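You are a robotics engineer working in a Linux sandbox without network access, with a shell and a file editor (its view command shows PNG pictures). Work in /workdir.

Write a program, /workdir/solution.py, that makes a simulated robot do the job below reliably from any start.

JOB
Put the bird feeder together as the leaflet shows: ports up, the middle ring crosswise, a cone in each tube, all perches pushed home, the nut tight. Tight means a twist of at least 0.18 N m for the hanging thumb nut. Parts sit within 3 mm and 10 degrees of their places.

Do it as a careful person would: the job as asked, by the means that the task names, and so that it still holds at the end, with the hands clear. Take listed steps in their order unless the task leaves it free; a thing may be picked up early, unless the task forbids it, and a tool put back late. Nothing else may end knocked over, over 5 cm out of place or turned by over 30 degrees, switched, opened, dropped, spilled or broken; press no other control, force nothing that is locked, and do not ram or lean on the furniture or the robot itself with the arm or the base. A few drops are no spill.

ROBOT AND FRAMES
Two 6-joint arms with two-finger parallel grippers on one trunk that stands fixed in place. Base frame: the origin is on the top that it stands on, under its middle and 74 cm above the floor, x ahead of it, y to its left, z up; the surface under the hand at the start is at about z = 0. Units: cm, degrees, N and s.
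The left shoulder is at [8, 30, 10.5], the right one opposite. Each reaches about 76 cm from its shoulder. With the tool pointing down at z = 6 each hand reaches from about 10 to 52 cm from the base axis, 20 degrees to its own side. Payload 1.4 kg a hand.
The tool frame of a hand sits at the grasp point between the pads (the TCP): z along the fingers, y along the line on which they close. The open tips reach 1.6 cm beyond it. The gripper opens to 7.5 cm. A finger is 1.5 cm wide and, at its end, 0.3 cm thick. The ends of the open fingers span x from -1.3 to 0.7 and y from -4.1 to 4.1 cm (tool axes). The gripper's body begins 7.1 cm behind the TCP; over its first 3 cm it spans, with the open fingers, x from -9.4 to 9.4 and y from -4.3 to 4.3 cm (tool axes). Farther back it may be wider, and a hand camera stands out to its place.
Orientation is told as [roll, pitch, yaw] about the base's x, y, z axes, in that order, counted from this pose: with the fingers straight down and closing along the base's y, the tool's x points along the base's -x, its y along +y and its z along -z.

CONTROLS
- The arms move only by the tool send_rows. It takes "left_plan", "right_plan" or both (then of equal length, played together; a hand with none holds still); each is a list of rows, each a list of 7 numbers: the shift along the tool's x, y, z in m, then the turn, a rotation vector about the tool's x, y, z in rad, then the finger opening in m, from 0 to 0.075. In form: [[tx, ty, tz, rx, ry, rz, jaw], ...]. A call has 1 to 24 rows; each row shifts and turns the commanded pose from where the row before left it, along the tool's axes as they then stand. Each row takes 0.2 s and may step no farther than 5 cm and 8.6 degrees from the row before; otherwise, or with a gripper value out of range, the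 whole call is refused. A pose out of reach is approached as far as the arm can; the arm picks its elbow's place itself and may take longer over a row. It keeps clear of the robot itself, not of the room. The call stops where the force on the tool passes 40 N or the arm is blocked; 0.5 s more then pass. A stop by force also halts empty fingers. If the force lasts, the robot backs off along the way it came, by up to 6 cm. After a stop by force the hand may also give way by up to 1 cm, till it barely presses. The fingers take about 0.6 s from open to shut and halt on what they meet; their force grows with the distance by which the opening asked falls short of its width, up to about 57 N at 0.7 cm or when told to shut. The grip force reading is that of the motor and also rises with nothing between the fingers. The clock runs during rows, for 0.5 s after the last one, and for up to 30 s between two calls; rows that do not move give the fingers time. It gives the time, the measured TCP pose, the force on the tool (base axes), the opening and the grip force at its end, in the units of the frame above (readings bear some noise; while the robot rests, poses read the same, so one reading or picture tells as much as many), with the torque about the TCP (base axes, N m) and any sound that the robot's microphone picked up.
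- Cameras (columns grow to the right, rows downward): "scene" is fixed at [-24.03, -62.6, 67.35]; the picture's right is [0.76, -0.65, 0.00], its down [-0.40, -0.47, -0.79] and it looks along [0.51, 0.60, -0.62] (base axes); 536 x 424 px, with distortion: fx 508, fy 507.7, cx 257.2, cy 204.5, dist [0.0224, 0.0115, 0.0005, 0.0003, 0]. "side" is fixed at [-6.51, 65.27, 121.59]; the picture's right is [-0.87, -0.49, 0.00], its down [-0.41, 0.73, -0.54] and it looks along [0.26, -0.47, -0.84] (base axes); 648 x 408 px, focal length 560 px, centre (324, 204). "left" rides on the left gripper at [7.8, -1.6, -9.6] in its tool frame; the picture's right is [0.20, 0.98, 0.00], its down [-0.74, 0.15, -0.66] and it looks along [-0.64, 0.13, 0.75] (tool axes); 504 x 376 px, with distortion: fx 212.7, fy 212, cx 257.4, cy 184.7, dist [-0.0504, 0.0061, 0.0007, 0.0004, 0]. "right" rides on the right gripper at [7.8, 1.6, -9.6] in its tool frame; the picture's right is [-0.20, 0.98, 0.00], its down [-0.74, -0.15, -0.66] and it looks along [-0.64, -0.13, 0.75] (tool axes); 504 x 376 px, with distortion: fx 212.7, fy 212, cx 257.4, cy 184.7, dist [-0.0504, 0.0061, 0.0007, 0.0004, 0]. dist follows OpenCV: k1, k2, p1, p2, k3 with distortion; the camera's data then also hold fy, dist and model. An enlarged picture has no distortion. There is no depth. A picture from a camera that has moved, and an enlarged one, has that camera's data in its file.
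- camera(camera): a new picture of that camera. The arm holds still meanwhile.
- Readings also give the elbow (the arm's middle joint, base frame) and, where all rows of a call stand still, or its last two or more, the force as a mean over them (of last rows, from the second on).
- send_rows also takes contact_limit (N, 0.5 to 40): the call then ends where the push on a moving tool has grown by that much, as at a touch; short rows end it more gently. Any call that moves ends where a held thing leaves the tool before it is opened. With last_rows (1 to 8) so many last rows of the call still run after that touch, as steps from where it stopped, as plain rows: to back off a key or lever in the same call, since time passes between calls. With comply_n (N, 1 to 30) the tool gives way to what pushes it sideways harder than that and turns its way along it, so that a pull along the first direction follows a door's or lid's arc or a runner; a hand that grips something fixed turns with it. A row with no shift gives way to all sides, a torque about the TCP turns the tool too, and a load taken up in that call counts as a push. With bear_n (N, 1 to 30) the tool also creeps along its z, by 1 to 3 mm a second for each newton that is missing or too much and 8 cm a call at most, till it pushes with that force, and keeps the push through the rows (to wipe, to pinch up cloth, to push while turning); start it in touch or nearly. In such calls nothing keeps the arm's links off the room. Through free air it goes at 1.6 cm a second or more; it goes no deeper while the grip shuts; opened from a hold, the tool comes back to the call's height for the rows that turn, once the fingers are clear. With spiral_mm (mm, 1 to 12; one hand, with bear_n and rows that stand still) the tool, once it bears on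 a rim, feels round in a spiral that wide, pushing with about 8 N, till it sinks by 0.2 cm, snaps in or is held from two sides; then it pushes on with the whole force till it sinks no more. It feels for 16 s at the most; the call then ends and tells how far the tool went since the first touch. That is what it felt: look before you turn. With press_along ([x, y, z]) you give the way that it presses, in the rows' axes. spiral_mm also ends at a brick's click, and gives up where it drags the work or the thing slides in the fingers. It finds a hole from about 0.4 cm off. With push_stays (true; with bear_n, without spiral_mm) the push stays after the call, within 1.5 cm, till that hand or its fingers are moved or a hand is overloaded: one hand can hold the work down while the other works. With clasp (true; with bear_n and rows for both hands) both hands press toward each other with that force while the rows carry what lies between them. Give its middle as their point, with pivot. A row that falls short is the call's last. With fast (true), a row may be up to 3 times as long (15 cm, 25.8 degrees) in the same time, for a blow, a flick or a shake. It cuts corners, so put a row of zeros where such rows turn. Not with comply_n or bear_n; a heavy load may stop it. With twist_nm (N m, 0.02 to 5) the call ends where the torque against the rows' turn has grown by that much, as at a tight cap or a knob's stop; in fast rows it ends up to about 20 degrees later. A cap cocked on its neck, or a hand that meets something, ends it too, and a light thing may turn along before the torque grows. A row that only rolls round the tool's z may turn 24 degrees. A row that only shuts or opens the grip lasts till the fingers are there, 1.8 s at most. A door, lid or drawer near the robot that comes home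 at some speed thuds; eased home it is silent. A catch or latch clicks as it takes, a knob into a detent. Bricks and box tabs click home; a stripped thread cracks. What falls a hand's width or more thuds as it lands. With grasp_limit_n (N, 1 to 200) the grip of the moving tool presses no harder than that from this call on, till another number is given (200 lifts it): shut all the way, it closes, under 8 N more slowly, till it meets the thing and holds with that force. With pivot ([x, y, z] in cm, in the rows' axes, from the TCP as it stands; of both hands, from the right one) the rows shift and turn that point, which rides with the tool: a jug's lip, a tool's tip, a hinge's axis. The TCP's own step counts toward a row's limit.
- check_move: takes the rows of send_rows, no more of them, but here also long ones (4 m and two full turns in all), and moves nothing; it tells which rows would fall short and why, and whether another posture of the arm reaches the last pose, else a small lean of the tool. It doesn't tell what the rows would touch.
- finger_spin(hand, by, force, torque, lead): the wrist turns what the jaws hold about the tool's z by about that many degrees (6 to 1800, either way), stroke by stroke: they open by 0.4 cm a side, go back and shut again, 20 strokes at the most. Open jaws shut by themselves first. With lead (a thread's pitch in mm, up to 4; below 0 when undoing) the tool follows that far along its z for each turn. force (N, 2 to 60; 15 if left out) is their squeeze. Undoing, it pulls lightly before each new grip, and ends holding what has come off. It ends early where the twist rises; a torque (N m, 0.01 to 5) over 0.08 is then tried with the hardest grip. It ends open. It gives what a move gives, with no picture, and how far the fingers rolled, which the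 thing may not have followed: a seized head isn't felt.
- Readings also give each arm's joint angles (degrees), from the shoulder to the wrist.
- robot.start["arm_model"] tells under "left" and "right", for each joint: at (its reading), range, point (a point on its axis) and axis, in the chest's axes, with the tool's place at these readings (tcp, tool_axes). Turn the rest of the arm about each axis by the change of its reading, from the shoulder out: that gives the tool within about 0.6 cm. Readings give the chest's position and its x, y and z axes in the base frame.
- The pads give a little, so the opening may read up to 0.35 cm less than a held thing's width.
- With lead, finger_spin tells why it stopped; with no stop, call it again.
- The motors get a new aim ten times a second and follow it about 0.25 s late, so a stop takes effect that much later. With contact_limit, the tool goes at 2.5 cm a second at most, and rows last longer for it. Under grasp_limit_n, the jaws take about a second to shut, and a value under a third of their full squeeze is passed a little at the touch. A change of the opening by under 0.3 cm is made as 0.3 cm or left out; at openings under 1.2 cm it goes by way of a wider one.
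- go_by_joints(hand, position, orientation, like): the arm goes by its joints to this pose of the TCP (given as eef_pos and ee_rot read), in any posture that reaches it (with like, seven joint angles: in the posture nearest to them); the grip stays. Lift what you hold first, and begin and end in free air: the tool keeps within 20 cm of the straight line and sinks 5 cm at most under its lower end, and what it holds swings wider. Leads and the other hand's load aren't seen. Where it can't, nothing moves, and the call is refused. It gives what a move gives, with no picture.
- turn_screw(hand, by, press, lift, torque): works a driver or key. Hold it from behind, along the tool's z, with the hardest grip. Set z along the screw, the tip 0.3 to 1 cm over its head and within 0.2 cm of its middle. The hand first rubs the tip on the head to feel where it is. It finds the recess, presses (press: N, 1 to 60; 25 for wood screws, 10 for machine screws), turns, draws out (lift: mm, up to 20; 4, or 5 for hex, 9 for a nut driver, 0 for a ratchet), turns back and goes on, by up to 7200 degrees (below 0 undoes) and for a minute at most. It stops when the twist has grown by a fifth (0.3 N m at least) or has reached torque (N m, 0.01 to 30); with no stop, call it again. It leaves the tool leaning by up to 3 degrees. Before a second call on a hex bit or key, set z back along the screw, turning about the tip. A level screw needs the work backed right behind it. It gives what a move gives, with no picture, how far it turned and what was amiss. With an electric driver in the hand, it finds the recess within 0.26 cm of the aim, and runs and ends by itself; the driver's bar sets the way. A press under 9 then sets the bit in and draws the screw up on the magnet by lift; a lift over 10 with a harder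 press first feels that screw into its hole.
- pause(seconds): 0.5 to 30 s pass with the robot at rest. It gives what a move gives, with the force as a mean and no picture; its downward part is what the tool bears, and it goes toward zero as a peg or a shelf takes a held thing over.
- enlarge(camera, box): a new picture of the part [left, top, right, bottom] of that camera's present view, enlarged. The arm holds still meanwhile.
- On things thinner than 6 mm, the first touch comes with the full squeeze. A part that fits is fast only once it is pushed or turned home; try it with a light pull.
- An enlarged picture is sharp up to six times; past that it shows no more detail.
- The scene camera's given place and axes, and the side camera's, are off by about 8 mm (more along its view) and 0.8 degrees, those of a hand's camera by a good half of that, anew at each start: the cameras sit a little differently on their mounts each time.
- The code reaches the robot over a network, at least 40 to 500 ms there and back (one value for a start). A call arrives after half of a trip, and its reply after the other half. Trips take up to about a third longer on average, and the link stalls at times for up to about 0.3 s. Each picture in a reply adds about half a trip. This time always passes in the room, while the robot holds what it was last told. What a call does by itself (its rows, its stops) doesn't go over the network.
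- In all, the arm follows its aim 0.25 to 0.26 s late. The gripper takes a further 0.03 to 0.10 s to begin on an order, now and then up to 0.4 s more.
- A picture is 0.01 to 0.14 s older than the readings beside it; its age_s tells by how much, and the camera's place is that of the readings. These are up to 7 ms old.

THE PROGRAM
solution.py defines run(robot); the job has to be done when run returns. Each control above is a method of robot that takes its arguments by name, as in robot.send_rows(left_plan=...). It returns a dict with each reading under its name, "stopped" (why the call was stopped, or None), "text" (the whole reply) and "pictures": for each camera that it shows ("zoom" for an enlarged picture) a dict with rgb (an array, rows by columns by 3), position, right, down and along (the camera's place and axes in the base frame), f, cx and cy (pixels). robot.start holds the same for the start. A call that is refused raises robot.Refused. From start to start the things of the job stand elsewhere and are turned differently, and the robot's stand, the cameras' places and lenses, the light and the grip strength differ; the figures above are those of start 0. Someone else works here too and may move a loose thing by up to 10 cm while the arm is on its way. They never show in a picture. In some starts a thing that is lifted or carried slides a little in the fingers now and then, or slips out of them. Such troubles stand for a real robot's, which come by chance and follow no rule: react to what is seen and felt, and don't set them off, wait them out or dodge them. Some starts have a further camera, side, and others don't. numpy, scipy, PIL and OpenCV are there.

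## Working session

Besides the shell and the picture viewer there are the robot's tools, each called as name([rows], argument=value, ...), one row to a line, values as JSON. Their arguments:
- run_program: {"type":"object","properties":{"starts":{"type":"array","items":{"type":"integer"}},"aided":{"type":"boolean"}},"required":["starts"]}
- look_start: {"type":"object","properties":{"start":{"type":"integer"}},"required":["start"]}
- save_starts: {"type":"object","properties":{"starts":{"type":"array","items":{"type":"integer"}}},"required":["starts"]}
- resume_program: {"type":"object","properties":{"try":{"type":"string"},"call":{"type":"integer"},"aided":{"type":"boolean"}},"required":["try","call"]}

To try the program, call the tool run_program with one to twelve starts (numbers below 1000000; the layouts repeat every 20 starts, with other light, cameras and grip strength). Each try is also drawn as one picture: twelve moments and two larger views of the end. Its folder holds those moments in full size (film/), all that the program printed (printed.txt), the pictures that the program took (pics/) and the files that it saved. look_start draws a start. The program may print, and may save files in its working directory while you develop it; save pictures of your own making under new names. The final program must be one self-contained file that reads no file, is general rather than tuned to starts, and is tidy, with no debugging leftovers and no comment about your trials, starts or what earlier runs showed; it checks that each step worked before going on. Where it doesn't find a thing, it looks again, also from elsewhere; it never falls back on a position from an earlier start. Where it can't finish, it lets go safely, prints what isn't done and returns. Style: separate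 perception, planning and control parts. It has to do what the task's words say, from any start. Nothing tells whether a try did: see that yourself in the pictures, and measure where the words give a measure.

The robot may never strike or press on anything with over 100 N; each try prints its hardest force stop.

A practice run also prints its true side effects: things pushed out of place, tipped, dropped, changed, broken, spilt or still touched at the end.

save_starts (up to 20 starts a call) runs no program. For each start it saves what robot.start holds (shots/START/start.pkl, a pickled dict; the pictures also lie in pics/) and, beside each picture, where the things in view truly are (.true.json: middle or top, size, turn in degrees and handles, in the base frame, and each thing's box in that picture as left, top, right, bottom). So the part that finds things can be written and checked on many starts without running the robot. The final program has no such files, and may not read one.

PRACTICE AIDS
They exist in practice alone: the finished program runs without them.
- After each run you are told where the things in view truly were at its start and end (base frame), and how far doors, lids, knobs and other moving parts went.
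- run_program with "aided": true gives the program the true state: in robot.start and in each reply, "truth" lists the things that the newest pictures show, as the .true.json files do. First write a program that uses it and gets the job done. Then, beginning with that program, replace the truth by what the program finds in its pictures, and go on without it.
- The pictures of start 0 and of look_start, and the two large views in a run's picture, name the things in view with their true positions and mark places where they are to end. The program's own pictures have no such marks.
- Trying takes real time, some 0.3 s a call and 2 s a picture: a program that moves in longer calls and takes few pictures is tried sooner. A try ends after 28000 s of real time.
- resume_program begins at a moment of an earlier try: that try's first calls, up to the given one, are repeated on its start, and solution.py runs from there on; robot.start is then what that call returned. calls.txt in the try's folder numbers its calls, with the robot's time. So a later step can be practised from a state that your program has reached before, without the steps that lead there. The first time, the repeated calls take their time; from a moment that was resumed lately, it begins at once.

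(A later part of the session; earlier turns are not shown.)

View /workdir/dev/m.png

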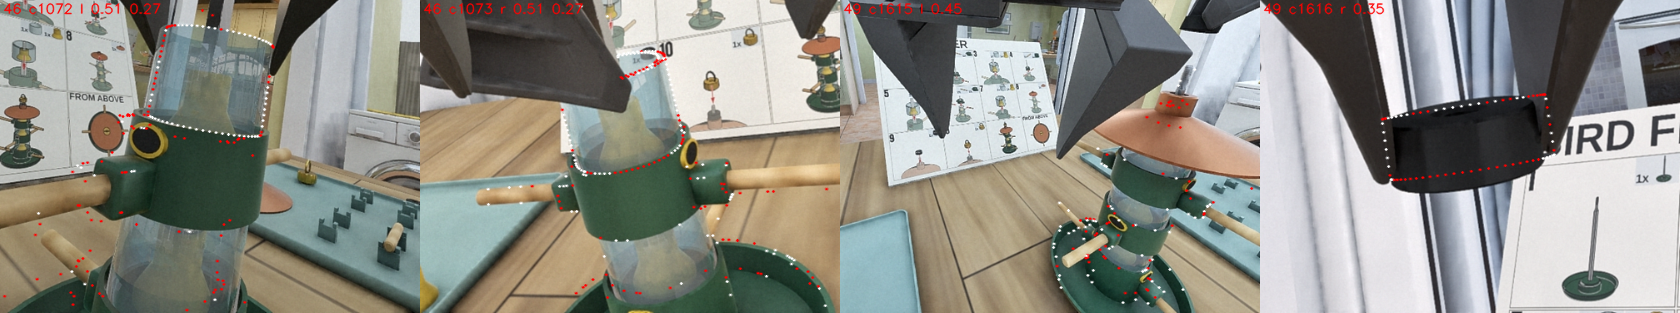

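```bash
cd /workdir && wc src/*.py && cat src/00_head.py src/10_geometry.py src/15_shapes.py src/17_parts.py
```

```text
    17     62    483 src/00_head.py
   165    750   6256 src/10_geometry.py
    88    513   4320 src/15_shapes.py
   222   1379  11017 src/17_parts.py
   214   1359  11141 src/20_camera.py
   148    920   7607 src/30_fit.py
   296   2010  15948 src/40_find.py
   162   1002   8240 src/50_space.py
   290   1803  13846 src/55_plan.py
   250   1244  10746 src/60_arm.py
   299   1574  14860 src/70_work.py
   390   2232  19983 src/80_job.py
  2541  14848 124447 total
"""Assembles the bird feeder with two arms. Lengths are in cm, poses are 4 x 4 matrices."""
import copy
import itertools
from contextlib import contextmanager, suppress
from dataclasses import dataclass, field, replace
from functools import cached_property

import cv2
import numpy as np
from scipy.spatial import ConvexHull, cKDTree
from scipy.spatial.distance import cdist
from scipy.spatial.transform import Rotation


class Trouble(Exception):
    """A step didn't work out."""


# ======================================================================================
# Geometry and kinematics
# ======================================================================================

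X, Y, Z = np.eye(3)
FINGERS_DOWN = np.diag([-1.0, 1.0, -1.0, 1.0])
JOINTS = [0, 1, 3, 4, 5, 6]         # the six real joints among the seven readings
UPRIGHT_ARM = np.radians([0, 0, 90, 90, 90, 0])
HAND_WEIGHT_AT = (-4, 0, -14)
SAG_PER_CM = np.array([0, 0.01, 0.017, 0.03, 0.075, 0])
norm = np.linalg.norm


def unit(v):
    return v / np.maximum(norm(v, axis=-1, keepdims=True), 1e-12)


def rotation(vector):
    return cv2.Rodrigues(np.asarray(vector, float))[0]


def rotation_vector(matrix):
    return Rotation.from_matrix(matrix).as_rotvec()


def make_pose(matrix=np.eye(3), position=(0, 0, 0)):
    pose = np.eye(4)
    pose[:3, :3], pose[:3, 3] = matrix, position
    return pose


def shift(vector):
    return make_pose(position=vector)


def turn(axis, degrees):
    return make_pose(rotation(np.radians(degrees) * axis))


def inverse(pose):
    return make_pose(pose[:3, :3].T, -pose[:3, :3].T @ pose[:3, 3])


def transform(pose, points):
    return np.asarray(points) @ pose[:3, :3].T + pose[:3, 3]


def nudged(pose, step):
    """The pose shifted by step[:3] and turned about its own origin by step[3:] (outer axes)."""
    return make_pose(rotation(step[3:]) @ pose[:3, :3], pose[:3, 3] + step[:3])


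def difference(goal, pose):
    """The step that nudges pose to goal."""
    return np.r_[goal[:3, 3] - pose[:3, 3], rotation_vector(goal[:3, :3] @ pose[:3, :3].T)]


def orthonormal(columns):
    u, _, v = np.linalg.svd(np.transpose(columns))
    return u @ v


def heading(vector):
    return np.degrees(np.arctan2(vector[1], vector[0]))


def direction(degrees):
    return turn(Z, degrees)[:3, 0]


def wrapped(degrees, period=360):
    return (degrees + period / 2) % period - period / 2


def angle_between(a, b):
    return np.degrees(np.arccos(np.clip(unit(a) @ unit(b), -1, 1)))


def hand_pose(position, azimuth, tilt):
    """A tool that closes level and leans from straight down toward the azimuth."""
    return shift(position) @ turn(Z, azimuth) @ turn(Y, -tilt) @ FINGERS_DOWN


class Chain:
    """Kinematics of one arm, kept for its upper arm upright and its fingers straight down."""

    def __init__(self, model, chest):
        self.zero = np.radians(model["at"])[JOINTS]
        self.low, self.high = np.radians(model["range"])[JOINTS].T
        self.points = np.array(model["point"])[JOINTS] + chest
        self.axes = unit(np.array(model["axis"])[JOINTS])
        self.tool = make_pose(orthonormal(model["tool_axes"]), np.array(model["tcp"]) + chest)
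        self.tool, self.points, self.axes = self.links(UPRIGHT_ARM)
        self.zero = UPRIGHT_ARM

    def move(self, change):
        """Stands the whole arm elsewhere."""
        self.points, self.tool = transform(change, self.points), change @ self.tool
        self.axes = self.axes @ change[:3, :3].T

    def links(self, q):
        """The tool's pose, a point on each joint's axis, and those axes."""
        matrix, origin = np.eye(3), np.zeros(3)
        points, axes = np.empty((2, 6, 3))
        for i, angle in enumerate(q - self.zero):
            points[i], axes[i] = matrix @ self.points[i] + origin, matrix @ self.axes[i]
            matrix = matrix @ rotation(self.axes[i] * angle)
            origin = points[i] - matrix @ self.points[i]
        return make_pose(matrix, origin) @ self.tool, points, axes

    def forward(self, q):
        return self.links(q)[0]

    def jacobian(self, q, rider=np.eye(4)):
        """The pose of a frame that rides on the tool, and how each joint nudges it."""
        pose, points, axes = self.links(q)
        pose = pose @ rider
        return pose, np.vstack([np.cross(axes, pose[:3, 3] - points).T, axes.T])

    def sag(self, q):
        """How far the hand's weight bends each joint beyond its motor."""
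        levers = -self.jacobian(q, shift(HAND_WEIGHT_AT))[1][2]
        return np.radians(SAG_PER_CM * levers)

    def solve(self, goal, seed):
        """Joint angles near the seed that give the pose, limits aside; None if there are none."""
        q, scale = np.array(seed, float), np.array([0.05, 0.05, 0.05, 1, 1, 1])
        for _ in range(25):
            pose, jacobian = self.jacobian(q)
            error, jacobian = difference(goal, pose) * scale, jacobian * scale[:, None]
            if norm(error) < 2e-5:
                return q
            step = np.linalg.solve(jacobian.T @ jacobian + 1e-4 * np.eye(6), jacobian.T @ error)
            q += step * min(1, 0.6 / np.abs(step).max())
        return None

    def margin(self, q):
        """Degrees left to the nearest joint limit."""
        return np.degrees(min((q - self.low).min(), (self.high - q).min()))

    def ease(self, q):
        """The same, where a tightly folded elbow counts as a limit too."""
        return min(self.margin(q), np.degrees(q[2]) - 22)

    def reach(self, goal, margin=2):
        """Elbow-up joint angles for the pose, or None if it is out of reach."""
        foot, shoulder, elbow, wrist, cross, _ = self.points
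        drop = wrist[2] - cross[2]
        centre = transform(goal @ inverse(self.tool), wrist - drop * Z) - foot
        swing = turn(Z, heading(centre))[:3, :3]
        bend = swing.T @ goal[:3, :3] @ self.tool[:3, :3].T
        pitch = np.arctan2(bend[0, 2], bend[2, 2])
        roll, spin = np.arcsin(np.clip(-bend[1, 2], -1, 1)), np.arctan2(bend[1, 0], bend[1, 1])
        span = centre @ swing + drop * rotation(pitch * Y)[:, 2] + foot - shoulder
        span, upper, fore = (complex(v[2], v[0]) for v in (span, elbow - shoulder, wrist - elbow))
        cosine = (abs(span) ** 2 + abs(upper) ** 2 - abs(fore) ** 2) / (2 * abs(span * upper))
        if abs(cosine) > 0.99:
            return None
        lean = np.angle(span / upper) - np.arccos(cosine)
        slope = np.angle((span - upper * np.exp(1j * lean)) / fore)
        angles = [np.radians(heading(centre)), lean, slope - lean, pitch - slope, roll, spin]
        q = self.zero + np.sum(self.axes * [Z, Y, Y, Y, X, Z], 1) * angles
        return self.solve(goal, q) if self.margin(q) >= margin else None


# ======================================================================================
# Shapes
# ======================================================================================

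def loft(loops):
    """Triangles that join loops of points: anticlockwise ones, from the bottom up, face outward."""
    lower, upper = np.array(loops[:-1], float), np.array(loops[1:], float)
    a, b, c, d = lower, np.roll(lower, -1, 1), np.roll(upper, -1, 1), upper
    return np.concatenate([np.stack([a, b, c], 2), np.stack([a, c, d], 2)]).reshape(-1, 3, 3)


def lathe(profile, sides=32):
    """A line of (radius, height), with the material on its left, swept round the z axis."""
    circle = np.exp(2j * np.pi * np.arange(sides) / sides) * (1 + 2 / sides ** 2)
    return loft([[(r * point.real, r * point.imag, z) for point in circle] for r, z in profile])


def blocks(levels):
    """Joins rectangles, each given as (least x, most x, least y, most y, height)."""
    return loft([[(x0, y0, z), (x1, y0, z), (x1, y1, z), (x0, y1, z)]
                 for x0, x1, y0, y1, z in levels])


def square_bar(profile):
    return blocks([(-half, half, -half, half, z) for half, z in profile])


class Shape:
    """A surface of triangles, with the points at which a camera may see edges on it."""

    def __init__(self, *pieces, spacing=0.25):
        faces = np.concatenate(pieces)
        normals = np.cross(faces[:, 1] - faces[:, 0], faces[:, 2] - faces[:, 0])
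        areas = norm(normals, axis=1) / 2
        self.faces, self.normals = faces[areas > 1e-9], unit(normals[areas > 1e-9])
        self.areas = areas[areas > 1e-9]
        sides = {}
        for face, normal in zip(self.faces.round(6).tolist(), self.normals):
            for a, b in itertools.combinations(map(tuple, face), 2):
                sides.setdefault((b, a) if (b, a) in sides else (a, b), []).append(normal)
        marks = []
        for ends, beside in sides.items():
            a, b = np.array(ends)
            first, second = beside[0], beside[-1] if len(beside) > 1 else np.zeros(3)
            if first @ second < 0.9999:
                count = int(norm(b - a) / spacing) + 1
                marks += [(a + (b - a) * (k + 0.5) / count, unit(b - a), first, second)
                          for k in range(count)]
        marks = np.array(marks)
        self.marks, self.tangents, self.beside = marks[:, 0], marks[:, 1], marks[:, 2:]

    def joined(self, other, pose=np.eye(4)):
        """This shape together with another that stands in that pose."""
        whole, turned = copy.copy(self), make_pose(pose[:3, :3])
        for name, change in (("faces", pose), ("marks", pose), ("normals", turned), ("tangents", turned),
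                             ("beside", turned)):
            setattr(whole, name, np.r_[getattr(self, name), transform(change, getattr(other, name))])
        whole.areas = np.r_[self.areas, other.areas]
        return whole

    def only(self, chosen):
        """The same shape, with edges to be sought at the chosen marks alone."""
        some = copy.copy(self)
        some.marks, some.tangents, some.beside = self.marks[chosen], self.tangents[chosen], self.beside[chosen]
        return some

    def outline(self, eye):
        """Indices of the marks that are creases or contours when seen from there."""
        first, second = np.einsum("nkd,nd->kn", self.beside, eye - self.marks) > 0
        creased = np.sum(self.beside[:, 0] * self.beside[:, 1], 1) < 0.6
        return np.flatnonzero((first != second) | (creased & first))

    def hides(self, points, eye):
        """Which of the points it hides from the eye."""
        corners = self.faces - eye
        corners = corners[np.sum(corners[:, 0] * self.normals, 1) < -1e-4]
        rays = points - eye
        rays = (rays - 0.06 * unit(rays)).T.astype(np.float32)
        shares = np.linalg.inv(corners).transpose(2, 0, 1).astype(np.float32) @ rays
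        return np.any((shares.min(0) >= 0) & (shares.sum(0) > 1), axis=0)

    def sample(self, count):
        """Points spread over the surface."""
        chance = np.random.default_rng(0)
        chosen = np.searchsorted(np.cumsum(self.areas), (np.arange(count) + 0.5) / count * self.areas.sum())
        return np.einsum("nk,nkd->nd", chance.dirichlet(np.ones(3), count), self.faces[chosen])


# ======================================================================================
# The parts of the kit and the hand
# ======================================================================================

SOCKET_HEIGHT, SOCKET_MOUTH, SOCKET_DEPTH = 0.93, 4.3, 1.45
PERCH_LENGTH = 6.4
ROD_TOP, ROD_SHOULDER, BOSS_TOP, DISH_RADIUS = 24.7, 20.93, 2.0, 7.08
NUT_START, NUT_SEAT = 23.85, 22.4      # where the thread takes the nut, and where it ends up
RECESS = 0.6                            # how deep a tube sits in a ring
TRAY_FLOOR, TRAY_RIM = 0.4, 1.0
OPEN = 7.5


@dataclass(eq=False)
class Kind:
    """A sort of part. Its frame has z along its axis and the origin in the middle of its foot."""
    name: str
    shape: Shape
    colour: tuple                       # least and most (hue, saturation, value)
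    proof: float                        # the share of its edges that has to show for it to be there
    width: float = 0.0                  # where the fingers take it
    grip: float = 0.0                   # height of the finger tips over its foot
    bite: float = 0.0                   # how far they reach past its axis
    squeeze: float = 25                 # N
    tilts: tuple = (57.5,)              # of the hand that brings it down the rod
    bore: float = 0.0                   # height over its foot at which its hole begins
    period: int = 1                     # turned by so many degrees about its axis, it looks the same
    rests: tuple = (np.eye(4),)         # the ways in which it may lie on a level, the usual one first

    @property
    def height(self):
        return self.shape.faces[..., 2].max()

    @property
    def radius(self):
        return self.shape.faces[..., 1].max()

    @property
    def middle(self):
        return self.height / 2 * Z

    @property
    def span(self):
        return max(self.radius, self.height / 2)

    @cached_property
    def points(self):
        return np.r_[self.shape.sample(int(2 * self.shape.areas.sum())), self.shape.marks[::12]]

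    def joined(self, other, pose, **changes):
        """What it becomes with another part fitted in that pose."""
        return replace(self, shape=self.shape.joined(other.shape, pose), **changes)


def ring_shape():
    ring = Shape(lathe([(2.64, 0), (2.85, 0), (2.85, 3), (2.64, 3), (2.64, 2.4), (2.2, 2.4),
                        (2.2, 0.6), (2.64, 0.6), (2.64, 0)]),
                 square_bar([(0.44, 0.6), (0.79, 0.6), (0.79, 2.4), (0.44, 2.4), (0.44, 0.6)]))
    side = Shape(square_bar([(0.67, 2.7), (0.67, 4.27), (0, 4.27)]) - SOCKET_HEIGHT * X, spacing=0.06)
    side = side.joined(Shape(lathe([(0.42, 4.28), (0, 4.28)], 20) - SOCKET_HEIGHT * X,
                             lathe([(1, 2.92), (0, 2.92)], 20) * [0.47, 0.77, 1] - 2.27 * X))
    return ring.joined(side, turn(Y, 90)).joined(side, turn(Z, 180) @ turn(Y, 90))


def socket_pose(side, depth):
    """A perch that is so deep in a ring's socket (side 0 or 180), in the ring's frame."""
    return turn(Z, side) @ shift((SOCKET_MOUTH - depth, 0, SOCKET_HEIGHT)) @ turn(Y, 90)


def on_side(length, height, lean=90):
    """The pose of a part that lies on its side with its middle so high over the origin."""
    return shift(height * Z) @ turn(Y, lean) @ shift(-length / 2 * Z)


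GREEN = (115, 0.26, 0.05), (179, 1, 0.62)
BASE = Kind("base", Shape(
    lathe([(0, 0), (6.5, 0), (DISH_RADIUS, 1.6), (6.77, 1.6), (6.27, 0.4), (2.84, 0.4),
           (2.84, BOSS_TOP), (2.5, BOSS_TOP), (2.5, 2.47), (0, 2.47)], 40),
    square_bar([(0.38, 2.47), (0.38, ROD_SHOULDER), (0.2, 21.72)]),
    lathe([(0.29, ROD_SHOULDER), (0.29, 24.56), (0.18, ROD_TOP), (0, ROD_TOP)], 16), spacing=0.2),
    GREEN, 0.3, period=90)
PERCH = Kind("perch", Shape(lathe([(0, 0), (0.29, 0), (0.4, 0.11), (0.4, PERCH_LENGTH - 0.11),
                                   (0.29, PERCH_LENGTH), (0, PERCH_LENGTH)], 16)),
             ((15, 0.12, 0.5), (55, 0.65, 1)), 0.5, width=0.8, squeeze=200,
             rests=(on_side(PERCH_LENGTH, 1.6), on_side(PERCH_LENGTH, 0.4)))
PERCH_END = Shape(lathe([(0.4, PERCH_LENGTH - 0.4), (0.4, PERCH_LENGTH - 0.11), (0.29, PERCH_LENGTH),
                         (0, PERCH_LENGTH)], 16), spacing=0.04)
RING = Kind("ring", ring_shape(), GREEN, 0.33, width=5.7, grip=1.95, bore=RECESS, period=180)
HALF_RING = RING.joined(PERCH, socket_pose(180, SOCKET_DEPTH), period=360)
FULL_RING = HALF_RING.joined(PERCH, socket_pose(0, SOCKET_DEPTH), period=180)
RINGS = (RING, HALF_RING, FULL_RING)    # with no perch, with one, with both
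CONE = Kind("cone", Shape(lathe([(0.61, 0), (1.5, 0), (1.5, 0.22), (0.94, 1.1), (0.94, 2.6),
                                 (0.61, 2.6), (0.61, 0)])),
            ((42, 0.5, 0.45), (66, 1, 1)), 0.45, width=1.9, grip=1.85, squeeze=20,
            rests=(np.eye(4), on_side(2.6, 1.22, 103)))
TUBE = Kind("tube", Shape(lathe([(2.22, 0), (2.49, 0), (2.49, 3.8), (2.22, 3.8), (2.22, 0)])),
            ((0, 0, 0), (360, 1, 1)), 0.25, width=5.0, grip=2.5, squeeze=15, tilts=(60,),
            rests=(np.eye(4), on_side(3.8, 2.5)))
ROOF = Kind("roof", Shape(lathe([(0.6, 1.9), (6.26, 0), (6.26, 0.12), (1.2, 1.92), (1.2, 3.5),
                                 (0.6, 3.5), (0.6, 1.9)], 40), spacing=0.4),
            ((3, 0.38, 0.2), (27, 1, 1)), 0.45, width=2.4, grip=2.2, squeeze=30, tilts=(40, 47, 54), bore=1.9)
WASHER = Kind("washer", Shape(lathe([(0.35, 0), (1.1, 0), (1.1, 0.8), (0.35, 0.8), (0.35, 0)]), spacing=0.12),
              ((0, 0, 0), (360, 0.4, 0.33)), 0.4, width=2.2, grip=0.15, squeeze=15, tilts=(38, 45))
NUT = Kind("nut", Shape(lathe([(0.33, 0), (0.72, 0), (0.72, 0.4), (1.3, 0.4), (1.3, 1.6),
                               (0.33, 1.6), (0.33, 0)]), spacing=0.15),
           ((33, 0.45, 0.15), (85, 1, 1)), 0.35, width=2.7, grip=0.35, bite=0.45, tilts=(45, 60, 70, 80),
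           rests=(np.eye(4), on_side(1.6, 1.31)))
LOOP = Shape(loft([[((0.88 + 0.13 * np.cos(b)) * np.cos(a), 0.13 * np.sin(b), 2.17 + (1.08 + 0.13 * np.cos(b)) * np.sin(a))
                    for b in np.radians(range(0, 360, 36))] for a in np.radians(range(-20, 201, 20))]))

# All loose parts, the plainest to see first.
KIT = [ROOF] + 3 * [RING] + 3 * [CONE] + 6 * [PERCH] + [NUT, WASHER] + 3 * [TUBE]

# The leaflet: what goes on the rod, the height of its foot there, and how it is turned.
LEAFLET = [step for tier in range(3) for step in ((FULL_RING, 2.0 + 5.6 * tier, 90 * tier),
                                                  (CONE, 4.4 + 5.6 * tier, 0),
                                                  (TUBE, 4.4 + 5.6 * tier, 0))]
LEAFLET += [(ROOF, 18.1, 0), (WASHER, 21.6, 0), (NUT, NUT_START, 0)]


@dataclass(eq=False)
class Part:
    kind: Kind
    pose: np.ndarray                    # in the room, or in the hand that carries it
    carrier: object = None
    origin: np.ndarray = None           # where it was last picked up

    @property
    def place(self):
        return self.pose if self.carrier is None else self.carrier.place @ self.pose

    @place.setter
    def place(self, place):
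        self.pose = place if self.carrier is None else inverse(self.carrier.place) @ place

    @property
    def middle(self):
        return transform(self.place, self.kind.middle)

    @property
    def points(self):
        return transform(self.place, self.kind.points)

    @property
    def rest(self):
        """The way in which it lay when it was picked up."""
        return min(self.kind.rests, key=lambda rest: abs(rest[2, 2] - self.origin[2, 2]))

    def surroundings(self, margin):
        """Points that lie about so far round its body."""
        points = self.kind.points - self.kind.middle
        points = points[norm(points[:, :2], axis=1) < self.kind.radius + 2]
        return transform(self.place, self.kind.middle + points + margin * unit(points))


class Scene:
    """What is known of the room."""

    def __init__(self, arms, base):
        self.arms, self.base = arms, base
        self.parts = [base]
        self.trays = []                 # the corners of each, anticlockwise
        self.fixtures = np.zeros((0, 3))    # points on whatever else stands about

    def held_by(self, arm):
        return next((part for part in self.parts if part.carrier is arm), None)

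    def inside_trays(self, points):
        """How far each point is inside a tray's outline."""
        depth = np.full(len(points), -99.0)
        for corners in self.trays:
            inward = unit(np.roll(corners, -1, 0) - corners)[:, ::-1] * [-1, 1]
            depth = np.maximum(depth, (points[:, :2] @ inward.T - np.sum(corners * inward, 1)).min(1))
        return depth

    def level(self, points):
        return TRAY_FLOOR * (self.inside_trays(points) > 0)

    def rested(self, kind, pose):
        """The nearest pose in which such a part lies still."""
        middle = transform(pose, kind.middle)
        spot, options = middle * (1, 1, 0) + self.level(middle[None]) * Z, []
        for rest in kind.rests:
            along = 0 if abs(rest[2, 2]) > 0.99 else 2
            options.append(shift(spot) @ turn(Z, heading(pose[:3, along]) - heading(rest[:3, along])) @ rest)
        return min(options, key=lambda option: norm(option[:3, 2:] - pose[:3, 2:]))

    def tray_points(self):
        """Points on the trays' rims and on the forks in which the perches lie."""
        rims = [np.linspace((*a, TRAY_RIM - 0.1), (*b, TRAY_RIM - 0.1), 60)
                for corners in self.trays for a, b in zip(corners, np.roll(corners, 1, 0))]
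        forks = list(itertools.product((-2.6, -2.2, 2.2, 2.6), (-0.65, 0.65), (-0.9, -0.1)))
        return np.concatenate([np.zeros((0, 3))] + rims + [
            transform(shift(part.middle) @ turn(Z, heading(part.place[:3, 2])), forks)
            for part in self.parts if part.kind is PERCH and part.middle[2] > 1.5])

    def vacant(self, point, room):
        """Whether the point is that far from all known parts."""
        for part in self.parts:
            x, y, z = transform(inverse(part.place), point) - part.kind.middle
            outside = max(np.hypot(x, y) - part.kind.radius, abs(z) - part.kind.height / 2)
            if min(outside, norm(part.points - point, axis=1).min() - 0.5) < room:
                return False
        return True


FINGER = blocks([(-9.5, 0.6, 0.53, 2.39, -6.15), (-9.5, 0.6, 0.45, 2.39, -5.0),
                 (-5.25, 0.6, 0.33, 1.66, -3.15), (-3.15, 0.58, 0.18, 0.8, -1.0),
                 (-0.68, 0.56, 0.0, 0.34, 1.58)])
FINGERS = {1: Shape(FINGER, spacing=0.15), -1: Shape(FINGER[:, ::-1] * [1, -1, 1], spacing=0.15)}
FINGER_TIPS = 1.3 * Z
PALM_EDGE = np.array([-9.4, 0, -6.2])
PALM = Shape(blocks([(-4.4, -4.4, 0, 0, -20), (-7.3, -1.5, -2.9, 2.9, -20), (-9.4, 0.7, -4.3, 4.3, -9),
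                     (-9.4, 0.7, -4.3, 4.3, -6.2), (-4.4, -4.4, 0, 0, -6.2)]))


def hand_shapes(tool, opening):
    """The (shape, pose) that make up a hand."""
    return [(finger, tool @ shift(side * opening / 2 * Y)) for side, finger in FINGERS.items()] + [
        (PALM, tool)]
```

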